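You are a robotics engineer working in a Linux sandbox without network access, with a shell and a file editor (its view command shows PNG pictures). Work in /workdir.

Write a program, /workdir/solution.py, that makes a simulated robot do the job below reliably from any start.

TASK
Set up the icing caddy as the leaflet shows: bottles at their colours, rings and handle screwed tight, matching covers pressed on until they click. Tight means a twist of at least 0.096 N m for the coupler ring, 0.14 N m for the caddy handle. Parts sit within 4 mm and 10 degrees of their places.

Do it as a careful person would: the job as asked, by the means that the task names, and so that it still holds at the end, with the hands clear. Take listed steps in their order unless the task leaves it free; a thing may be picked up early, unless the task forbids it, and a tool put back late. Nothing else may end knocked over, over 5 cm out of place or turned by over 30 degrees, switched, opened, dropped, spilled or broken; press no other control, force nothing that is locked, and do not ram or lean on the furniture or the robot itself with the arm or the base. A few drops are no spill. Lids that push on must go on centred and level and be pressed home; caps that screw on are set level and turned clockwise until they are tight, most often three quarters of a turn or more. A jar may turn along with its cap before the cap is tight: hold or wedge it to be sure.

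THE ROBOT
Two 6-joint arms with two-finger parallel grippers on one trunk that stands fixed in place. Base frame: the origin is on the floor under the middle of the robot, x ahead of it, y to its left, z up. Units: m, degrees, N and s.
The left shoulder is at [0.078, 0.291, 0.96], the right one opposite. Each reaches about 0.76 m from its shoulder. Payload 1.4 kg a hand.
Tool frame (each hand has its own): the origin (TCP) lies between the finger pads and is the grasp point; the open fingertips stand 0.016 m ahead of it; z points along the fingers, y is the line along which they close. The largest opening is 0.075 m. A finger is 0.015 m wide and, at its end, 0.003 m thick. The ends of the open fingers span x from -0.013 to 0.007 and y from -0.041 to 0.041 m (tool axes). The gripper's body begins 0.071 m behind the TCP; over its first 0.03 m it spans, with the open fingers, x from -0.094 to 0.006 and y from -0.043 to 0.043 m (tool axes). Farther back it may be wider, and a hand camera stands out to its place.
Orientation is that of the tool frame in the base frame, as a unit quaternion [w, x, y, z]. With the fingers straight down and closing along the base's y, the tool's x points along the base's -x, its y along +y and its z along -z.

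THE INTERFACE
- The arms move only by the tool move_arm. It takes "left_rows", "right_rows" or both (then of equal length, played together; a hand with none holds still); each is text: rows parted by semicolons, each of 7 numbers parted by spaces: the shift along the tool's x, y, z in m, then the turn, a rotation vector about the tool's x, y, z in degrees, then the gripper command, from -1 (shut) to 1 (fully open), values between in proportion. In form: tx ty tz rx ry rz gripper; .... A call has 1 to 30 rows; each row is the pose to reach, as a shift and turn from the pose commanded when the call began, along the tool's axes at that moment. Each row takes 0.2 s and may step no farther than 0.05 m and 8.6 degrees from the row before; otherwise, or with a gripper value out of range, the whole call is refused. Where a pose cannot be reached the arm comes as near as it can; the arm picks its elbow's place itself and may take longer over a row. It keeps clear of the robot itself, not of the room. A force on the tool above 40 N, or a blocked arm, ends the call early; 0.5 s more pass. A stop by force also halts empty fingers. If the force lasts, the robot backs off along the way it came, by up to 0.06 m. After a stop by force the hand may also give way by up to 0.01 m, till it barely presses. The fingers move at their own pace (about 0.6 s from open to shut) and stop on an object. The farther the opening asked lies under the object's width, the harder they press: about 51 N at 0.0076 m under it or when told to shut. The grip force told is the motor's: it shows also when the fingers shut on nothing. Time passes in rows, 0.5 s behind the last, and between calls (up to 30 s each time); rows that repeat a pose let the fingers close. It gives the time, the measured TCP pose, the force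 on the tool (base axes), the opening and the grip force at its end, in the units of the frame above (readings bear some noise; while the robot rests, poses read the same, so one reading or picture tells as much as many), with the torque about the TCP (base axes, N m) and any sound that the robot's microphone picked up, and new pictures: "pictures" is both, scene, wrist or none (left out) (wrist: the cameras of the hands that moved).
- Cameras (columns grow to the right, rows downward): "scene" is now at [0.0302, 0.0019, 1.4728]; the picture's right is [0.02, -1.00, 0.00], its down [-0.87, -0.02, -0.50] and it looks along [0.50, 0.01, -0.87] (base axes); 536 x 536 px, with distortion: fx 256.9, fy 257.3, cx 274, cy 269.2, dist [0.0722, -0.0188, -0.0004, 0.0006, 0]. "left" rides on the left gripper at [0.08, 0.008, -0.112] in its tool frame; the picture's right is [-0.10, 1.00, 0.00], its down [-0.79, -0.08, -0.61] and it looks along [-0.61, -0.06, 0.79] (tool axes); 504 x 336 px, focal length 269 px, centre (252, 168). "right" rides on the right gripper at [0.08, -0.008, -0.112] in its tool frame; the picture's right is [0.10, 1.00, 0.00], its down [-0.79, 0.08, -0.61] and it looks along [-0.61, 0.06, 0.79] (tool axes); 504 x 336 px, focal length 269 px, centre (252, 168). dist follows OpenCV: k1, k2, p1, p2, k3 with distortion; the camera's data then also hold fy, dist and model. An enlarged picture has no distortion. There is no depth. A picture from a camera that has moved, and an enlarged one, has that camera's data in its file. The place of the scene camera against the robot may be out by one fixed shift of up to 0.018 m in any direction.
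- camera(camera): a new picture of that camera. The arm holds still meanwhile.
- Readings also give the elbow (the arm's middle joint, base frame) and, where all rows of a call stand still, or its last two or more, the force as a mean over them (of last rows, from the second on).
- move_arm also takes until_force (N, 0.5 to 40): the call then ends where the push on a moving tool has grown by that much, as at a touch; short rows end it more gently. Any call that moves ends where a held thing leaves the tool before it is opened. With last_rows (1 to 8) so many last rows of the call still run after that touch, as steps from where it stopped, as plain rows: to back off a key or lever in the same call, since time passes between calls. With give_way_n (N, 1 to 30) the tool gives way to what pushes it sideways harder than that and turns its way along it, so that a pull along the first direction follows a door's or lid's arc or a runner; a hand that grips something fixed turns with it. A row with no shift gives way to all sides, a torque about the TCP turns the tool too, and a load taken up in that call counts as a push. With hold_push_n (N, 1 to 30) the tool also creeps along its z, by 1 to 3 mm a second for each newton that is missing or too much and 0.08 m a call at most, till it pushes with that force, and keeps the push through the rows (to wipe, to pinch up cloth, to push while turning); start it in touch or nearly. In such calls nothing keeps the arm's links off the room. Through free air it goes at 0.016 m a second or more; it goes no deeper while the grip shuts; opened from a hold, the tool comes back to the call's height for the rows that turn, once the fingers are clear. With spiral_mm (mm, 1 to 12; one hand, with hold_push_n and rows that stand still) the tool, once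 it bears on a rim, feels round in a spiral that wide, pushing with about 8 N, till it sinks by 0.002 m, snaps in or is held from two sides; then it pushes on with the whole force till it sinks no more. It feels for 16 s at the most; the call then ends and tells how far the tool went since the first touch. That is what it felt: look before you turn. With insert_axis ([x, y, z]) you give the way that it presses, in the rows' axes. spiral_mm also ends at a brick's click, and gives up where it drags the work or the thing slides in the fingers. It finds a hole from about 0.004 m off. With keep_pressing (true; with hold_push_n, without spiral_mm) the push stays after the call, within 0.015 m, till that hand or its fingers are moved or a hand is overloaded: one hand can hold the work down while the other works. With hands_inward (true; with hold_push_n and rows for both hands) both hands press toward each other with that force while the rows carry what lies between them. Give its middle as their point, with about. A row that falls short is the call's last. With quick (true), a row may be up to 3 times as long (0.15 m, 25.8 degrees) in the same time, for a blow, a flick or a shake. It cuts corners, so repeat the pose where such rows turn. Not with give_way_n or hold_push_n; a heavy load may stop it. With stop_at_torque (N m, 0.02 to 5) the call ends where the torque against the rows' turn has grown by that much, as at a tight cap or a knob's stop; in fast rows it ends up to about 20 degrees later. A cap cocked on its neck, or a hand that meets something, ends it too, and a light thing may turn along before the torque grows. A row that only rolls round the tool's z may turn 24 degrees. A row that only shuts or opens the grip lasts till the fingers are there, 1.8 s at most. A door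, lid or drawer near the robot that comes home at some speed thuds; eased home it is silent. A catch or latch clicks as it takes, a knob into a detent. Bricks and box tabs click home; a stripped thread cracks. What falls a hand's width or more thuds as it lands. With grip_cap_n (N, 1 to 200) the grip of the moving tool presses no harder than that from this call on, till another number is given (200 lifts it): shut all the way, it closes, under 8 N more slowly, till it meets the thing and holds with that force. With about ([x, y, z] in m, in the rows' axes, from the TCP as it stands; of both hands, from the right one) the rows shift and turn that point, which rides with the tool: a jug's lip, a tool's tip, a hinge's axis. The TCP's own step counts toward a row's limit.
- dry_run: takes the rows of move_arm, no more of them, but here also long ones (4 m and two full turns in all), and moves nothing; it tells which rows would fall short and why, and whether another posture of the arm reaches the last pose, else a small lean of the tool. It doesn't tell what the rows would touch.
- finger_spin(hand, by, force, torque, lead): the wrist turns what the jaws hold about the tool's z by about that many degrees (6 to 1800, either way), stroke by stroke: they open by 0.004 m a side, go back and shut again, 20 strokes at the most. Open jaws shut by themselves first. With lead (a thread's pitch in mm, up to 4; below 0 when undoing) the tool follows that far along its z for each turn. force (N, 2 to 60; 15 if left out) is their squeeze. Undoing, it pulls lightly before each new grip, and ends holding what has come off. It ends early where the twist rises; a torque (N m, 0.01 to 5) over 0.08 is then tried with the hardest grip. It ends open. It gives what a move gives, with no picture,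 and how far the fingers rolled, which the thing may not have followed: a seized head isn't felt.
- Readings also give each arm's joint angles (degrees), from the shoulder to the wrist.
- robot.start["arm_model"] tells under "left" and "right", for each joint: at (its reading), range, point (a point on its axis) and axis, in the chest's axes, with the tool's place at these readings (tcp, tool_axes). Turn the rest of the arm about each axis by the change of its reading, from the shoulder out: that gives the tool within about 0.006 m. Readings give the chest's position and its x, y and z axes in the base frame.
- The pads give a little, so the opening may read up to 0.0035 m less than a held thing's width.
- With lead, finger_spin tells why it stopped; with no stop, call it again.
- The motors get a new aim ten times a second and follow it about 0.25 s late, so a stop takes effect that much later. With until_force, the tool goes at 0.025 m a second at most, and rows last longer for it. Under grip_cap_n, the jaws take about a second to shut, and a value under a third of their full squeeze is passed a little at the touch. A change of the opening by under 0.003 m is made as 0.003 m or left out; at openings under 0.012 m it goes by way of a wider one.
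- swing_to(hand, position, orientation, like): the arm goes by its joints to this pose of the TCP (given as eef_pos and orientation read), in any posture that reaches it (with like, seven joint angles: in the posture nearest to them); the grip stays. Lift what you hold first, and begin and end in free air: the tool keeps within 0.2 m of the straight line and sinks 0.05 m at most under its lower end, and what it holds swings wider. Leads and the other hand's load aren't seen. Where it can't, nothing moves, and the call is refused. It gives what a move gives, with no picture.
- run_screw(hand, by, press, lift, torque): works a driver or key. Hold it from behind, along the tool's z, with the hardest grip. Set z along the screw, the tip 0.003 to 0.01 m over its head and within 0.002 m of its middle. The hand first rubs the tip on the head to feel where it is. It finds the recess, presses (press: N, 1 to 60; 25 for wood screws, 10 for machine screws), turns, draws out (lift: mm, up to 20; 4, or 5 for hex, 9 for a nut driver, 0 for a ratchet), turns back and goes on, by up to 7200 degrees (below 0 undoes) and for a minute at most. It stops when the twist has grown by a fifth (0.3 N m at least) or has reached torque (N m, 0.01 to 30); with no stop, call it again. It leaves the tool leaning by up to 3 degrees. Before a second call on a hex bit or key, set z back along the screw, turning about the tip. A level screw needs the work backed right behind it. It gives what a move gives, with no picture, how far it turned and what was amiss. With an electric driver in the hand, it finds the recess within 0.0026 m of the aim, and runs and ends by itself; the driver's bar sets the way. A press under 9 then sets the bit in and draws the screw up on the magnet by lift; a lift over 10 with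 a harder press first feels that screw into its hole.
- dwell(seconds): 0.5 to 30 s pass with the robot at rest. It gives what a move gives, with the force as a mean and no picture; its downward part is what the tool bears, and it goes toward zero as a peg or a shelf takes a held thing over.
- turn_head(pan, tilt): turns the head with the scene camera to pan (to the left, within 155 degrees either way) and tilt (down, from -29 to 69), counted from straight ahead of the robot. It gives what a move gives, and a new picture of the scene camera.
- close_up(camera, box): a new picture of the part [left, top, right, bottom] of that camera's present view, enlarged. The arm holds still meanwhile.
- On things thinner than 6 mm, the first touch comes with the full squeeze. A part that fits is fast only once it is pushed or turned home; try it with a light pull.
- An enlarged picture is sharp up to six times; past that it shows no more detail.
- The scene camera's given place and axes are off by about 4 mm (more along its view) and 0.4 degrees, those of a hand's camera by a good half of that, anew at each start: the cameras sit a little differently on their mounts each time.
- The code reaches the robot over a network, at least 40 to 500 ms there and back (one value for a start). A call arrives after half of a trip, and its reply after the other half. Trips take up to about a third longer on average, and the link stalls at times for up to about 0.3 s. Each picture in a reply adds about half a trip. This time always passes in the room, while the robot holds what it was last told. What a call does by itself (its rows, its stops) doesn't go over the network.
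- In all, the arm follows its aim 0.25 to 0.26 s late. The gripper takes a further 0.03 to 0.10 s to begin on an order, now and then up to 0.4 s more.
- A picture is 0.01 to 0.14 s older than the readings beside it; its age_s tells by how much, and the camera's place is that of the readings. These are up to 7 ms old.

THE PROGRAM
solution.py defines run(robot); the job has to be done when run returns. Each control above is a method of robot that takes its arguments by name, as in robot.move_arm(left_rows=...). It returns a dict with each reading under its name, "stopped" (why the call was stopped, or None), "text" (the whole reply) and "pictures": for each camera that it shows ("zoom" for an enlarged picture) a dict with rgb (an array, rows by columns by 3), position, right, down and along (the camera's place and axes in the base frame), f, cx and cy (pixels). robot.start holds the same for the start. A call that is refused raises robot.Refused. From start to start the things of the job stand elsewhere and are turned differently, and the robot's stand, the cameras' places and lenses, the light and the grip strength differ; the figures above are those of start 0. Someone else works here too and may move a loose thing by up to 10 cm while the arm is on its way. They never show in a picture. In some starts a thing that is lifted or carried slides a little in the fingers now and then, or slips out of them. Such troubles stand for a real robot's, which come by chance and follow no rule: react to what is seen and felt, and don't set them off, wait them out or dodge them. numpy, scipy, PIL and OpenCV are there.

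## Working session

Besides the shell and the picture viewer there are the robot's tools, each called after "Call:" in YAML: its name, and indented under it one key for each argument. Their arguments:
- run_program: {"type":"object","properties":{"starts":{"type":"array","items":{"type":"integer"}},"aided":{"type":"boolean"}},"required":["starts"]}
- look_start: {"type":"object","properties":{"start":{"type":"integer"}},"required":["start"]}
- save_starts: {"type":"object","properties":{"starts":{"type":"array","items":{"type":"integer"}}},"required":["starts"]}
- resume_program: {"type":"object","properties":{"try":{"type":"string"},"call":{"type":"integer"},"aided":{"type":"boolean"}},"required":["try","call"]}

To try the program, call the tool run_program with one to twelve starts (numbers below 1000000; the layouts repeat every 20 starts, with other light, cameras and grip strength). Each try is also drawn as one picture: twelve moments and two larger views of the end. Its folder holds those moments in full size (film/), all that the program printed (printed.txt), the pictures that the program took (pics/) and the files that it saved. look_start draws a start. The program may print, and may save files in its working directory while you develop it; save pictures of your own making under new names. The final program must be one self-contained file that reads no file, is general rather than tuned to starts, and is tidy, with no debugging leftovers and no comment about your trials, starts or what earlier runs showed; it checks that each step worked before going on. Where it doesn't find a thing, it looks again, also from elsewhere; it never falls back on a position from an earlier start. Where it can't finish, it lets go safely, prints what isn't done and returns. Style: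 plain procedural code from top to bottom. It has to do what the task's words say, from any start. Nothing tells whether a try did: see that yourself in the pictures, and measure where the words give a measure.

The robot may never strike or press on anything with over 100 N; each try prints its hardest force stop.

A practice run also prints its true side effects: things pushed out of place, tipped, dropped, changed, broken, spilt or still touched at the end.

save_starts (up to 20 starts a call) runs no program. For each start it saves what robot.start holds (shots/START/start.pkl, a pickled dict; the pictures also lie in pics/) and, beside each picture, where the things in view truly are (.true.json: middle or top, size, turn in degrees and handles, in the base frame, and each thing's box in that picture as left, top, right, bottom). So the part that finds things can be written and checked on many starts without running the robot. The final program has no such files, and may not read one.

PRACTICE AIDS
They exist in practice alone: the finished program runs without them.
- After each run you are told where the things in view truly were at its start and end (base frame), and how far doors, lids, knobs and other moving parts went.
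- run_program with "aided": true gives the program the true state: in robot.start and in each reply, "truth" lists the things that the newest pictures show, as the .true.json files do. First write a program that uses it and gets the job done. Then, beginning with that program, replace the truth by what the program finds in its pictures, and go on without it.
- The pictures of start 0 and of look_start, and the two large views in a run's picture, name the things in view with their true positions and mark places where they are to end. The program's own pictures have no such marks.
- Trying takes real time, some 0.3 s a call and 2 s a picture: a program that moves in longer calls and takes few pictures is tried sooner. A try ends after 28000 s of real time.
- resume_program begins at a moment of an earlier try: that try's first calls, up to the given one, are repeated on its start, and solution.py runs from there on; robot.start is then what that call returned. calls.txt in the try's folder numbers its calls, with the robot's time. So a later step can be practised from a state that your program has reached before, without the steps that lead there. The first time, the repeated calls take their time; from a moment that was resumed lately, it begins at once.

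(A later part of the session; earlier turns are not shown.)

```bash
cd /workdir; cat my/build.sh; wc -l my/src/*.py my/*.py; cat my/src/a_head.py my/src/b_shapes.py my/src/c_kit.py
```

```text
#!/bin/bash
# build.sh            -> final program; build.sh dbg -> with logging; build.sh x1 -> experiment my/x1.py with logging
cd /workdir
if [ -z "$1" ]; then cat my/src/*.py > solution.py
elif [ "$1" = dbg ]; then cat my/src/*.py my/dbg.py > solution.py
else cat my/src/*.py my/$1.py my/dbg.py > solution.py; fi
python3 -m pyflakes solution.py 2>/dev/null | head; python3 -c "import ast;ast.parse(open('/workdir/solution.py').read())"; wc -l solution.py
   79 my/src/a_head.py
   68 my/src/b_shapes.py
   44 my/src/c_kit.py
  163 my/src/d_vision.py
  193 my/src/e_arm.py
  125 my/src/f_room.py
  109 my/src/g_look.py
   35 my/dbg.py
   55 my/dev.py
   35 my/e1.py
   41 my/e2.py
   19 my/e3.py
   27 my/e4.py
   26 my/kin0.py
   37 my/kin1.py
   72 my/lib0.py
   16 my/list.py
   14 my/mont.py
   24 my/t.py
   39 my/t2.py
   14 my/v0.py
   75 my/v1.py
   21 my/x1.py
 1331 total
"""Sets up the icing caddy: brush, bottles, tips, rings, covers and handle, in the leaflet's order.

All poses are 4 x 4 matrices in metres. The world frame is the base frame as the head camera sees it.
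A part's frame lies in the middle of its foot with z along its axis; the caddy's lies in the middle of its top.
"""
from types import SimpleNamespace as Record

import cv2
import numpy as np
from scipy.optimize import least_squares
from scipy.spatial import ConvexHull
from scipy.spatial.transform import Rotation

MM = 0.001
DEG = np.pi / 180
UP = np.array([0.0, 0.0, 1.0])
SIDES = {"left": 1, "right": -1}

state = Record()


class Trouble(Exception):
    """A step did not work; the caller looks again and tries anew."""


# ---------------------------------------------------------------- poses

def pose(position=(0, 0, 0), axes=np.eye(3)):
    position, axes = np.asarray(position, float), np.asarray(axes, float)
    out = np.zeros(np.broadcast_shapes(position.shape[:-1], axes.shape[:-2]) + (4, 4))
    out[..., :3, :3], out[..., :3, 3], out[..., 3, 3] = axes, position, 1
    return out


def turn(vector):
    vector = np.array(vector, float)
    return Rotation.from_rotvec(vector.reshape(-1, 3)).as_matrix().reshape(vector.shape + (3,))


def turn_vector(axes):
    return Rotation.from_matrix(axes).as_rotvec()


def inverse(frame):
    return np.linalg.inv(frame)


def apply(frame, points):
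    return np.asarray(points) @ np.swapaxes(frame[..., :3, :3], -1, -2) + (
        frame[:3, 3] if frame.ndim == 2 else frame[..., None, :3, 3])


def shifted(frame, shift):
    return pose(shift) @ frame


def turned(frame, vector, pivot):
    axes = turn(vector)
    return pose(pivot - axes @ pivot, axes) @ frame


def unit(vector):
    return vector / (np.linalg.norm(vector, axis=-1, keepdims=True) + 1e-12)


def norm(vector):
    return np.linalg.norm(vector, axis=-1)


def between(a, b):
    """The shortest turn that lays direction a on direction b."""
    axis = np.cross(a, b)
    return unit(axis) * np.arctan2(norm(axis), a @ b)


def tilt_of(frame):
    return np.arccos(np.clip(frame[2, 2], -1, 1))


# ---------------------------------------------------------------- shapes

def sections(rows, count, stretch):
    """Cross-sections (height, half width[, corner radius]) in mm, as rings of points."""
    angle = (np.arange(count) + 0.5) * 2 * np.pi / count
    cos, sin = np.cos(angle), np.sin(angle)
    rings = []
    for row in rows:
        height, half, corner = row[0], row[1], row[-1]
        rings.append(np.column_stack([np.sign(cos) * (half - corner) + corner * cos,
                                      np.sign(sin) * (half - corner + stretch) + corner * sin,
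                                      np.full(count, height)]))
    return np.array(rings) * MM


def strokes(start, end, first, second, sharp, spacing):
    """Samples of straight edges: point, direction, the normals of the two faces, sharpness."""
    length = norm(end - start)
    count = np.maximum(np.round(length / spacing), 1).astype(int)
    edge = np.repeat(np.arange(len(start)), count)
    share = (np.arange(len(edge)) - (np.cumsum(count) - count)[edge] + 0.5) / count[edge]
    table = np.column_stack([start, unit(end - start), first, second, sharp])[edge]
    table[:, :3] += (end - start)[edge] * share[:, None]
    return table[length[edge] > 0.2 * MM]


def loft_edges(rows, stretch, spacing):
    rings = sections(rows, 12 if rows[0][-1] < 1 < rows[0][1] else 40 if rows[0][1] > 6 else 20, stretch)
    following = np.roll(rings, -1, axis=1)
    faces = unit(np.cross(following[1:] - rings[:-1], rings[1:] - following[:-1]))
    caps = np.concatenate([np.broadcast_to(-UP, faces[:1].shape), faces, np.broadcast_to(UP, faces[:1].shape)])
    tables = []
    for edge in ((rings, following, caps[:-1], caps[1:]),
                 (rings[:-1], rings[1:], np.roll(faces, 1, axis=1), faces)):
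        start, end, first, second = (part.reshape(-1, 3) for part in edge)
        tables.append(strokes(start, end, first, second, (first * second).sum(1) < 0.6, spacing))
    return np.vstack(tables)


def mark(height, facing, half, corner=None, centre=(0, 0), stretch=0, spacing=2 * MM):
    """An outline on a level face: the rim of a hole or of a label."""
    count = 4 if corner == 0 else max(16, 4 * int(half * 0.8))
    ring = sections([(height, half, half if corner is None else corner)], count, stretch)[0]
    ring += np.array([*centre, 0]) * MM
    normal = np.tile(UP * facing, (count, 1))
    return strokes(ring, np.roll(ring, -1, axis=0), normal, normal, np.ones(count), spacing)


def hull_planes(points):
    planes = ConvexHull(points).equations
    return planes[np.unique(planes.round(4), axis=0, return_index=True)[1]]


def solid(lofts, marks=(), stretch=0, spacing=2 * MM):
    """A shape made of convex lofts: edges for the cameras, planes and skin points for clearance."""
    edges = np.vstack([loft_edges(rows, stretch, spacing) for rows in lofts] + list(marks))
    hulls = [hull_planes(sections(rows, 12, stretch).reshape(-1, 3)) for rows in lofts]
    skin = edges[np.unique(np.round(edges[:, :3] / (9 * MM)), axis=0, return_index=True)[1], :3]
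    low, high = edges[:, 2].min(), edges[:, 2].max()
    middle = np.array([0, 0, (low + high) / 2])
    return Record(edges=edges, hulls=hulls, skin=skin, height=high, middle=middle,
                  size=norm(edges[:, :3] - middle).max(), corners=edges[ConvexHull(edges[:, :3]).vertices, :3])


def box(half_x, half_y, low, high, marks=(), spacing=4 * MM):
    return solid([[(low, half_x, 0.1), (high, half_x, 0.1)]], marks, half_y - half_x, spacing)


# ---------------------------------------------------------------- the kit and the gripper (sizes in mm)

SOCKETS = np.array([[42, 42, 0], [42, -42, 0], [-42, 42, 0], [-42, -42, 0]]) * MM
LABELS = SOCKETS * [75 / 42, 1, 0]
BRUSH_HOLE = np.array([-68, 0, 0]) * MM
CADDY_HEIGHT, TRAY_HEIGHT = 30 * MM, 12 * MM

CADDY = solid([[(-30, 85, 0.1), (-24, 85, 0.1)], [(-24, 85, 0.1), (0, 85, 0.1)]],
              [mark(0, 1, 23.15, 0, socket[:2] / MM, spacing=4 * MM) for socket in SOCKETS]
              + [mark(0, 1, 6.5, 0, label[:2] / MM, 15.5, 4 * MM) for label in LABELS]
              + [mark(0, 1, 7.25, None, BRUSH_HOLE[:2] / MM, spacing=4 * MM)], spacing=5 * MM)
TRAY = box(120, 350, -12, 0, spacing=8 * MM)

SHAPES = {
    "brush": solid([[(0, 4.8), (74, 4.8)], [(74, 4.8), (81, 5.5), (109, 0.5)]]),
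    "bottle": solid([[(0, 20.5, 5), (75, 20.5, 5), (85.4, 14.2, 11)], [(85.4, 14.2), (99.7, 14.2)],
                     [(99.7, 9.7), (107.7, 9.7), (110.7, 6.8)]], [mark(110.7, 1, 4.9)]),
    "tip": solid([[(0, 13.5), (1.5, 13.5)], [(0, 11.8), (14, 11.8), (38, 4)]], [mark(38, 1, 3.2), mark(0, -1, 10.3)]),
    "ring": solid([[(0, 17.8), (16, 17.8), (17, 17)]], [mark(17, 1, 12), mark(0, -1, 15)]),
    "cover": solid([[(0, 15.5), (37, 15.5), (40, 13.5)]], [mark(40, 1, 13.5), mark(0, -1, 13.5)]),
    "handle": solid([[(0, 7.5), (134, 7.5)], [(134, 7.5), (142.8, 15.3), (157.8, 15.3), (160.5, 13.8), (162, 11)]]),
}


def block(rows, spacing):
    """A convex piece of the gripper from rows (z, x from, x to, y from, y to): its planes and its skin."""
    rows = np.array(rows, float)
    counts = np.ceil([np.ptp(rows[:, 1:3]), np.ptp(rows[:, 3:]), np.ptp(rows[:, 0])] / np.float64(spacing))
    share = np.stack(np.meshgrid(*(np.linspace(0, 1, int(count) + 1) for count in counts)), -1).reshape(-1, 3)
    share = share[(share % 1 == 0).any(1)]
    z, x0, x1, y0, y1 = (rows[0] + share[:, 2:] * (rows[1] - rows[0])).T
    skin = np.column_stack([x0 + share[:, 0] * (x1 - x0), y0 + share[:, 1] * (y1 - y0), z]) * MM
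    return Record(planes=hull_planes(skin), skin=skin)


FINGER = [block([(16, -6, 7, 0, 3), (-15, -33, 7, 0, 6)], 6),
          block([(-15, -33, 7, 0, 6), (-48, -70, 7, 0, 18)], 11),
          block([(-48, -70, 7, 0, 18), (-58, -98, 7, 0, 24)], 14),
          block([(-58, -98, 7, 0, 28), (-80, -98, 7, 0, 28)], 22)]
PALM = [block([(-65, -98, 7, -47, 47), (-100, -98, 7, -47, 47)], 13),
        block([(-100, -76, -12, -31, 31), (-205, -76, -12, -31, 31)], 21),
        block([(-121, -12, 78, -14, 14), (-133, -12, 78, -14, 14)], 14),
        block([(-108, 73, 107, -22, 22), (-142, 73, 107, -22, 22)], 15)]
CAMERA_PLACE = np.array([85, 0, -120]) * MM
```

```bash
cd /workdir; cat my/src/d_vision.py my/src/e_arm.py
```

```text
# ---------------------------------------------------------------- pictures and edge fitting

def project(picture, points):
    local = (points - picture.pose[:3, 3]) @ picture.pose[:3, :3]
    return local[..., :2] / np.maximum(local[..., 2:], 1e-3) * picture.f + picture.centre


def inside(picture, pixels, border=3):
    height, width = picture.lab.shape[:2]
    return (pixels > border).all(-1) & (pixels < [width - border, height - border]).all(-1)


def sample(image, pixels):
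    grid = pixels.reshape(-1, pixels.shape[-2], 2).astype(np.float32) - 0.5
    values = cv2.remap(image, grid, None, cv2.INTER_LINEAR, borderMode=cv2.BORDER_REPLICATE)
    return values.reshape(pixels.shape[:-1] + image.shape[2:])


def make_picture(data, frame, blockers=()):
    rgb = cv2.GaussianBlur(data["rgb"].astype(np.float32) / 255, (0, 0), 0.7)
    return Record(rgb=rgb, lab=cv2.cvtColor(rgb, cv2.COLOR_RGB2Lab), pose=frame, f=data["f"],
                  centre=np.array([data["cx"], data["cy"]]), blockers=list(blockers))


def placed(hulls, frame):
    return [planes @ inverse(frame) for planes in hulls]


def hidden(hulls, eye, points, slack=0.4 * MM):
    """Which points lie behind or in one of the convex hulls, seen from the eye."""
    out = np.zeros(len(points), bool)
    for planes in hulls:
        far = points @ planes[:, :3].T + planes[:, 3] + slack
        near = planes[:, :3] @ eye + planes[:, 3] + slack
        share = near / (near - far + 1e-12)
        enter = np.where(near > 0, share, 0).max(1)
        leave = np.where(far > 0, share, 1).min(1)
        out |= (enter < leave) & ~((near > 0) & (far > 0)).any(1)
    return out


def outline(shape, frame, eye):
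    """The edge samples of a shape that face the eye, in the shape's frame."""
    eye = apply(inverse(frame), eye)
    edges = shape.edges
    first, second = (((eye - edges[:, :3]) * edges[:, k:k + 3]).sum(1) > 0 for k in (6, 9))
    edges = edges[(first != second) | (first & (edges[:, 12] > 0))]
    return edges[~hidden(shape.hulls, eye, edges[:, :3])]


def visible_edges(picture, shape, frame, others):
    """Points of the outline that the picture shows, with their pixels and the normals there."""
    eye = picture.pose[:3, 3]
    edges = outline(shape, frame, eye)
    points = apply(frame, edges[:, :3])
    pixels = project(picture, points)
    along = project(picture, points + edges[:, 3:6] @ frame[:3, :3].T * MM) - pixels
    keep = inside(picture, pixels) & (norm(along) > 0.25 * picture.f * MM / norm(points - eye))
    keep[keep] = ~hidden(picture.blockers + list(others), eye, points[keep], -0.3 * MM)
    return edges[keep, :3], pixels[keep], unit(along[keep])[:, ::-1] * [1, -1]


def find_edges(picture, pixels, normals, reach):
    """Along each normal, the offset in pixels to the likeliest colour edge, and that edge's strength."""
    steps = np.arange(-np.ceil(reach) - 1, np.ceil(reach) + 1.1, 0.5)
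    lines = pixels[:, None] + steps[:, None] * normals[:, None]
    across = normals[:, None, ::-1] * [1, -1]
    profile = sum(sample(picture.lab, lines + k * across) for k in (-1.5, 0, 1.5)) / 3
    slope = norm(profile[:, 2:] - profile[:, :-2])
    before, here, after = slope[:, :-2], slope[:, 1:-1], slope[:, 2:]
    merit = ((here >= before) & (here > after)) * here / (here + 3) * np.exp(-0.5 * (steps[2:-2] / reach) ** 2)
    row, best = np.arange(len(pixels)), merit.argmax(1)
    before, here, after = before[row, best], here[row, best], after[row, best]
    offset = steps[2:-2][best] + 0.25 * (before - after) / np.minimum(before - 2 * here + after, -1e-6)
    return np.clip(offset, -reach - 1, reach + 1), np.where(merit[row, best] > 0, here, 0)


def edge_terms(picture, shape, frame, pivot, reach, others):
    """Normal equations for a shift of the shape and a turn about the pivot, and how well its edges lie."""
    local, pixels, normals = visible_edges(picture, shape, frame, others)
    if len(local) < 6:
        return np.zeros((6, 6)), np.zeros(6), np.zeros(0)
    points = apply(frame, local)
    depth = (points - picture.pose[:3, 3]) @ picture.pose[:3, 2]
    scale = picture.f / np.median(depth)
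    reach = max(reach * scale, 1.5)
    offset, strength = find_edges(picture, pixels, normals, reach)
    slant = -((pixels - picture.centre) * normals).sum(1)
    push = np.column_stack([normals * picture.f, slant]) / depth[:, None] @ picture.pose[:3, :3].T
    rows = np.column_stack([push, np.cross(points - pivot, push)])
    trust = np.clip((strength - 0.5) / 1.5, 0, 1)
    spread = max(reach / 3, 0.5)
    weight = trust / (1 + (offset / spread) ** 2) / (2 * spread) ** 2
    support = trust * np.exp(-0.5 * (offset / max(0.5 * MM * scale, 0.7)) ** 2)
    return rows.T @ (rows * weight[:, None]), rows.T @ (offset * weight), support


def doubt(shift, tilt, axes=np.eye(3)):
    """Covariance of a pose from standard deviations in mm and degrees along the given axes."""
    deviation = np.r_[np.broadcast_to(shift, 3) * MM, np.broadcast_to(tilt, 3) * DEG]
    basis = np.kron(np.eye(2), axes)
    return basis @ np.diag(deviation ** 2) @ basis.T


def fit(pictures, shape, frame, prior, reach=4 * MM, others=(), pivot=None, start=None):
    """Moves the shape from the expected frame, within the prior, till its edges lie on those in the pictures."""
    pivot = apply(frame, shape.middle) if pivot is None else pivot
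    anchor = apply(inverse(frame), pivot)
    stiffness = np.linalg.inv(prior)
    current = frame if start is None else start
    while True:
        centre = apply(current, anchor)
        change = np.r_[centre - pivot, turn_vector(current[:3, :3] @ frame[:3, :3].T)]
        terms = [edge_terms(picture, shape, current, centre, reach, others) for picture in pictures]
        information = sum(term[0] for term in terms)
        if reach < 0.45 * MM:
            break
        step = np.linalg.solve(information + stiffness, sum(term[1] for term in terms) - stiffness @ change)
        current = shifted(turned(current, step[3:], centre), step[:3])
        reach *= 0.75
    support = np.concatenate([term[2] for term in terms])
    return Record(pose=current, pivot=centre, information=information, count=len(support),
                  support=support.sum() / (len(support) + 3), doubt=np.linalg.inv(information + stiffness))



def onto_level(picture, pixels, height):
    """Where the rays through the pixels meet a level plane."""
    rays = np.concatenate([(pixels - picture.centre) / picture.f, np.ones_like(pixels[..., :1])], -1)
    rays = rays @ picture.pose[:3, :3].T
    return picture.pose[:3, 3] + rays * (height - picture.pose[2, 3]) / np.minimum(rays[..., 2:], -1e-3)


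def edge_field(picture, blur):
    """Edge directions at twice their angle, so that light to dark and dark to light count alike."""
    gx, gy = (cv2.Sobel(picture.lab, cv2.CV_32F, *order, scale=1 / 8) for order in ((1, 0), (0, 1)))
    field = np.dstack([(gx * gx - gy * gy).sum(2), 2 * (gx * gy).sum(2)])
    return cv2.GaussianBlur(field / ((gx * gx + gy * gy).sum(2, keepdims=True) + 1.5 ** 2), (0, 0), blur)


def scan(picture, field, shape, frame, radius, others=()):
    """Slides the shape's outline over the picture: how well it lies at best, and the frame shifted there."""
    pixels, normals = visible_edges(picture, shape, frame, others)[1:]
    if len(pixels) < 12:
        return 0.0, frame
    corner = pixels.min(0).astype(int)
    column, row = (pixels - corner).astype(int).T
    stamp = np.zeros((row.max() + 1, column.max() + 1, 2), np.float32)
    np.add.at(stamp, (row, column), np.column_stack([normals[:, 0] ** 2 - normals[:, 1] ** 2, 2 * normals.prod(1)]))
    middle = apply(frame, shape.middle)
    slide = int(radius * picture.f / norm(middle - picture.pose[:3, 3])) + 1
    crop = np.float32([[1, 0, slide - corner[0]], [0, 1, slide - corner[1]]])
    window = cv2.warpAffine(field, crop, (stamp.shape[1] + 2 * slide, stamp.shape[0] + 2 * slide), None, cv2.INTER_NEAREST)
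    _, score, _, peak = cv2.minMaxLoc(cv2.matchTemplate(window, stamp, cv2.TM_CCORR))
    found = onto_level(picture, project(picture, middle) + np.array(peak) - slide, middle[2])
    return score / (len(pixels) + 5), shifted(frame, found - middle)


def best_scans(picture, shape, frames, radius, count, blur=1.5, others=()):
    field = edge_field(picture, blur)
    results = sorted((scan(picture, field, shape, frame, radius, others) for frame in frames), key=lambda r: -r[0])
    return [frame for _, frame in results[:count]]

# ---------------------------------------------------------------- arm kinematics

JOINT_RANGE = np.array([[-148, -88, 2, -88, 2, -118], [173, 118, 175, 88, 178, 118]]) * DEG
UPPER_ARM, FOREARM, FOREARM_BEND, WRIST = 0.264, np.hypot(0.245, 0.06), np.arctan2(0.06, 0.245), 0.074
TOOL_LENGTH, TOOL_OFFSET, SHOULDER_OFFSET = 0.1663, 0.044, 0.02
FRICTION = np.array([0.25, 0.75, 0.45, 0.45, 0.35, 0.35]) * DEG
BACKLASH = np.array([0.16, 0.05, 0.05, 0.05, 0.08, 0.09]) * DEG
STIFFNESS = np.array([80, 80, 80, 40, 40, 40])

# The error model: joint offsets, sag by lever, backlash, the hand camera's place, the shoulder's place.
MODEL_DOUBT = np.r_[[3 * DEG] * 6, [1 * DEG] * 6, [0.06 * DEG] * 6, [2 * MM] * 3, [0.3 * DEG] * 3, [15 * MM] * 3]


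def in_plane(swing, angle):
    """The direction that leans from the vertical by an angle, in the arm's plane."""
    return np.stack([np.cos(swing) * np.sin(angle), np.sin(swing) * np.sin(angle), np.cos(angle)], -1)


def links(sign, joints):
    """Shoulder, elbow, the forearm's end and the tool's pose at these joint angles."""
    q = np.moveaxis(joints, -1, 0)
    swing, bend = -sign * q[0], q[1] + q[2] + q[3]
    lean, roll = sign * (q[4][..., None] - np.pi / 2), -sign * q[5][..., None]
    shoulder = np.array([0.06, 0.3 * sign, 0.96]) + SHOULDER_OFFSET * in_plane(swing, np.pi / 2 + 0 * swing)
    elbow = shoulder + UPPER_ARM * in_plane(swing, q[1])
    end = elbow + FOREARM * in_plane(swing, q[1] + q[2] - FOREARM_BEND)
    ahead, back = in_plane(swing, bend), in_plane(swing, bend + np.pi / 2)
    z = ahead * np.cos(lean) + np.cross(ahead, back) * np.sin(lean)
    x = back * np.cos(roll) + np.cross(z, back) * np.sin(roll)
    tip = end + WRIST * ahead + TOOL_LENGTH * z + TOOL_OFFSET * x
    return shoulder, elbow, end, pose(tip, np.stack([x, np.cross(z, x), z], -1))


def forward(sign, joints):
    return links(sign, joints)[3]


def solve(sign, tool, offsets=0):
    """Joint angles for tool poses, and how far they stay from the joints' ends (below zero: out of reach)."""
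    x, z = tool[..., :3, 0], tool[..., :3, 2]
    wrist = tool[..., :3, 3] - TOOL_LENGTH * z - TOOL_OFFSET * x - [0.06, 0.3 * sign, 0.96]
    swing = np.arctan2(wrist[..., 1], wrist[..., 0])
    outward = z[..., 0] * np.cos(swing) + z[..., 1] * np.sin(swing)
    lean = np.arcsin(np.clip(z[..., 1] * np.cos(swing) - z[..., 0] * np.sin(swing), -1, 1))
    bend = np.pi - np.arctan2(outward, -z[..., 2])
    out = norm(wrist[..., :2]) - SHOULDER_OFFSET - WRIST * np.sin(bend)
    rise = wrist[..., 2] - WRIST * np.cos(bend)
    stretch = (out ** 2 + rise ** 2 - UPPER_ARM ** 2 - FOREARM ** 2) / (2 * UPPER_ARM * FOREARM)
    fold = np.arccos(np.clip(stretch, -1, 1))
    lift = np.arctan2(out, rise) - np.arctan2(FOREARM * np.sin(fold), UPPER_ARM + FOREARM * np.cos(fold))
    back = in_plane(swing, bend + np.pi / 2)
    roll = np.arctan2((x * np.cross(z, back)).sum(-1), (x * back).sum(-1))
    joints = np.stack([-sign * swing, lift, fold + FOREARM_BEND, bend - lift - fold - FOREARM_BEND,
                       np.pi / 2 + sign * lean, -sign * roll], -1)
    motors = joints - offsets
    margin = np.minimum(motors - JOINT_RANGE[0], JOINT_RANGE[1] - motors).min(-1)
    return joints, np.minimum(margin, np.where(stretch < 1, (motors[..., 2] - FOREARM_BEND) / 2 - 4 * DEG, -stretch))


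def jacobian(sign, joints):
    """How the tool's point (rows 0 to 2) and axes (rows 3 to 5) move with each joint."""
    here, there = forward(sign, joints)[..., None, :, :], forward(sign, joints[..., None, :] + 1e-5 * np.eye(6))
    spin = np.cross(here[..., :3, :3], there[..., :3, :3], axis=-2).sum(-1) / 2
    return np.swapaxes(np.concatenate([(there - here)[..., :3, 3], spin], -1), -1, -2) / 1e-5


def joint_error(sign, joints, model):
    return model[:6] + model[6:12] * jacobian(sign, joints)[..., 2, :]


def true_tool(sign, motors, play, model):
    joints = motors + joint_error(sign, motors, model) - (BACKLASH + model[12:18]) * play
    return shifted(forward(sign, joints), model[24:])


def true_camera(arm, motors, play, model):
    return true_tool(arm.sign, motors, play, model) @ arm.mount @ pose(model[18:21], turn(model[21:24]))


def tool_of(arm):
    return true_tool(arm.sign, arm.motors, arm.play, arm.model)


def joints_for(arm, tool):
    return solve(arm.sign, shifted(tool, -arm.model[24:]), arm.model[:6])


def joints_of(arm):
    return joints_for(arm, tool_of(arm))[0]


def hand_axes(azimuth, tilt):
    """The fingers lean toward the azimuth by the tilt and close along a level line; the camera hangs below."""
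    z, x = in_plane(azimuth, np.pi - tilt), in_plane(azimuth, 1.5 * np.pi - tilt)
    return np.stack([x, np.cross(z, x), z], -1)


# ---------------------------------------------------------------- orders to the robot

def camera_pose(data):
    axes = np.column_stack([data["right"], data["down"], data["along"]])
    return pose(data["position"], Rotation.from_matrix(axes).as_matrix())


def read_tool(reply, side):
    w, x, y, z = reply[side + "_orientation"]
    return pose(reply[side + "_eef_pos"], Rotation.from_quat([x, y, z, w]).as_matrix())


def make_arm(start, side):
    tool = read_tool(start, side)
    motors = solve(SIDES[side], tool)[0]
    return Record(side=side, sign=SIDES[side], motors=motors, play=np.zeros(6), aim=motors, model=np.zeros(27),
                  mount=inverse(tool) @ camera_pose(start["pictures"][side]), lens=start["pictures"][side],
                  opening=start[side + "_gripper_width"], width=start[side + "_gripper_width"], held=None, lost=True)


def note_motors(arm, motors):
    arm.play = np.clip(arm.play + (motors - arm.motors) / BACKLASH, -1, 1)
    arm.motors = motors


def note_reply(arm, reply):
    note_motors(arm, solve(arm.sign, read_tool(reply, arm.side))[0])
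    arm.width = reply[arm.side + "_gripper_width"]
    arm.force = np.array(reply.get(arm.side + "_mean force", reply[arm.side + "_contact_force"]))
    arm.torque = np.array(reply[arm.side + "_ft_torque"])
    state.heard += reply["text"].count("click")


def send(arm, aims, **options):
    """Plays joint aims as rows of move_arm. Tells whether all of them ran."""
    for first in range(0, len(aims), 30):
        batch = aims[first:first + 30]
        steps = inverse(forward(arm.sign, arm.aim)) @ forward(arm.sign, batch)
        rows = np.column_stack([steps[:, :3, 3], turn_vector(steps[:, :3, :3]) / DEG,
                                np.full(len(batch), np.clip(arm.opening / 0.0375 - 1, -1, 1))])
        text = ";".join(" ".join(f"{value:.5f}" for value in row) for row in rows)
        reply = state.robot.move_arm(**{arm.side + "_rows": text}, **options)
        cut_short = bool(reply["stopped"]) or any("out of reach" in key for key in reply)
        if not cut_short:
            for aim in batch:
                note_motors(arm, np.clip(arm.motors, aim - FRICTION, aim + FRICTION))
        note_reply(arm, reply)
        arm.aim = arm.motors if cut_short else batch[-1]
        if cut_short:
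            arm.lost = True
            return False
    return True


def subdivide(sign, aims, pace):
    """Puts rows between the aims so that no step is longer than the pace allows (1 is the robot's limit)."""
    rows = []
    for start, end in zip(aims[:-1], aims[1:]):
        tools = forward(sign, np.linspace(start, end, 9))
        shift = norm(np.diff(tools[:, :3, 3], axis=0)).max() / 0.05
        spin = norm(turn_vector(tools[1:, :3, :3] @ np.swapaxes(tools[:-1, :3, :3], 1, 2))).max() / (8.6 * DEG)
        rows += list(np.linspace(start, end, int(8 * max(shift, spin) / pace) + 2)[1:])
    return np.array(rows)


def follow(arm, path, pace=0.7, push=(0, 0, 0), rest=1, **options):
    """Takes the arm through true joint angles, leading each motor by its friction and by what the push needs."""
    path = np.vstack([joints_of(arm), path])
    lead, play = arm.aim - arm.motors, arm.play
    errors = joint_error(arm.sign, path - arm.model[:6], arm.model)
    errors = joint_error(arm.sign, path - errors, arm.model)
    loads = np.asarray(push, float) @ jacobian(arm.sign, path)[:, :3] / STIFFNESS
    aims = [arm.aim]
    for joints, step, error, load in zip(path[1:], np.diff(path, axis=0), errors[1:], loads[1:]):
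        way, share = np.sign(step), np.clip(abs(step) / (0.05 * DEG) - 0.5, 0, 1)
        extra = np.clip(way * lead - FRICTION, 0, np.clip(0.6 * DEG - abs(step), 0, None))
        lead = np.clip(lead + share * (way * (FRICTION + extra) - lead), -FRICTION - 0.6 * DEG, FRICTION + 0.6 * DEG)
        play = play + share * (way - play)
        aims.append(joints - error + (BACKLASH + arm.model[12:18]) * play + lead + load)
    rows = subdivide(arm.sign, aims, pace)
    return send(arm, np.vstack([rows] + [rows[-1]] * rest), **options)


def line(start, end, step):
    """Tool poses on the straight way from one pose to another."""
    spin = turn_vector(end[:3, :3] @ start[:3, :3].T)
    count = int(max(norm(end[:3, 3] - start[:3, 3]), norm(spin) * 0.2) / step) + 1
    share = np.arange(1, count + 1)[:, None] / count
    return pose(start[:3, 3] + share * (end[:3, 3] - start[:3, 3]), turn(share * spin) @ start[:3, :3])


def glide(arm, tool, step=8 * MM, **options):
    joints, margin = joints_for(arm, line(tool_of(arm), tool, step))
    if margin.min() < -3 * DEG:
        raise Trouble("a straight move is out of reach")
    return follow(arm, joints, **options)
```

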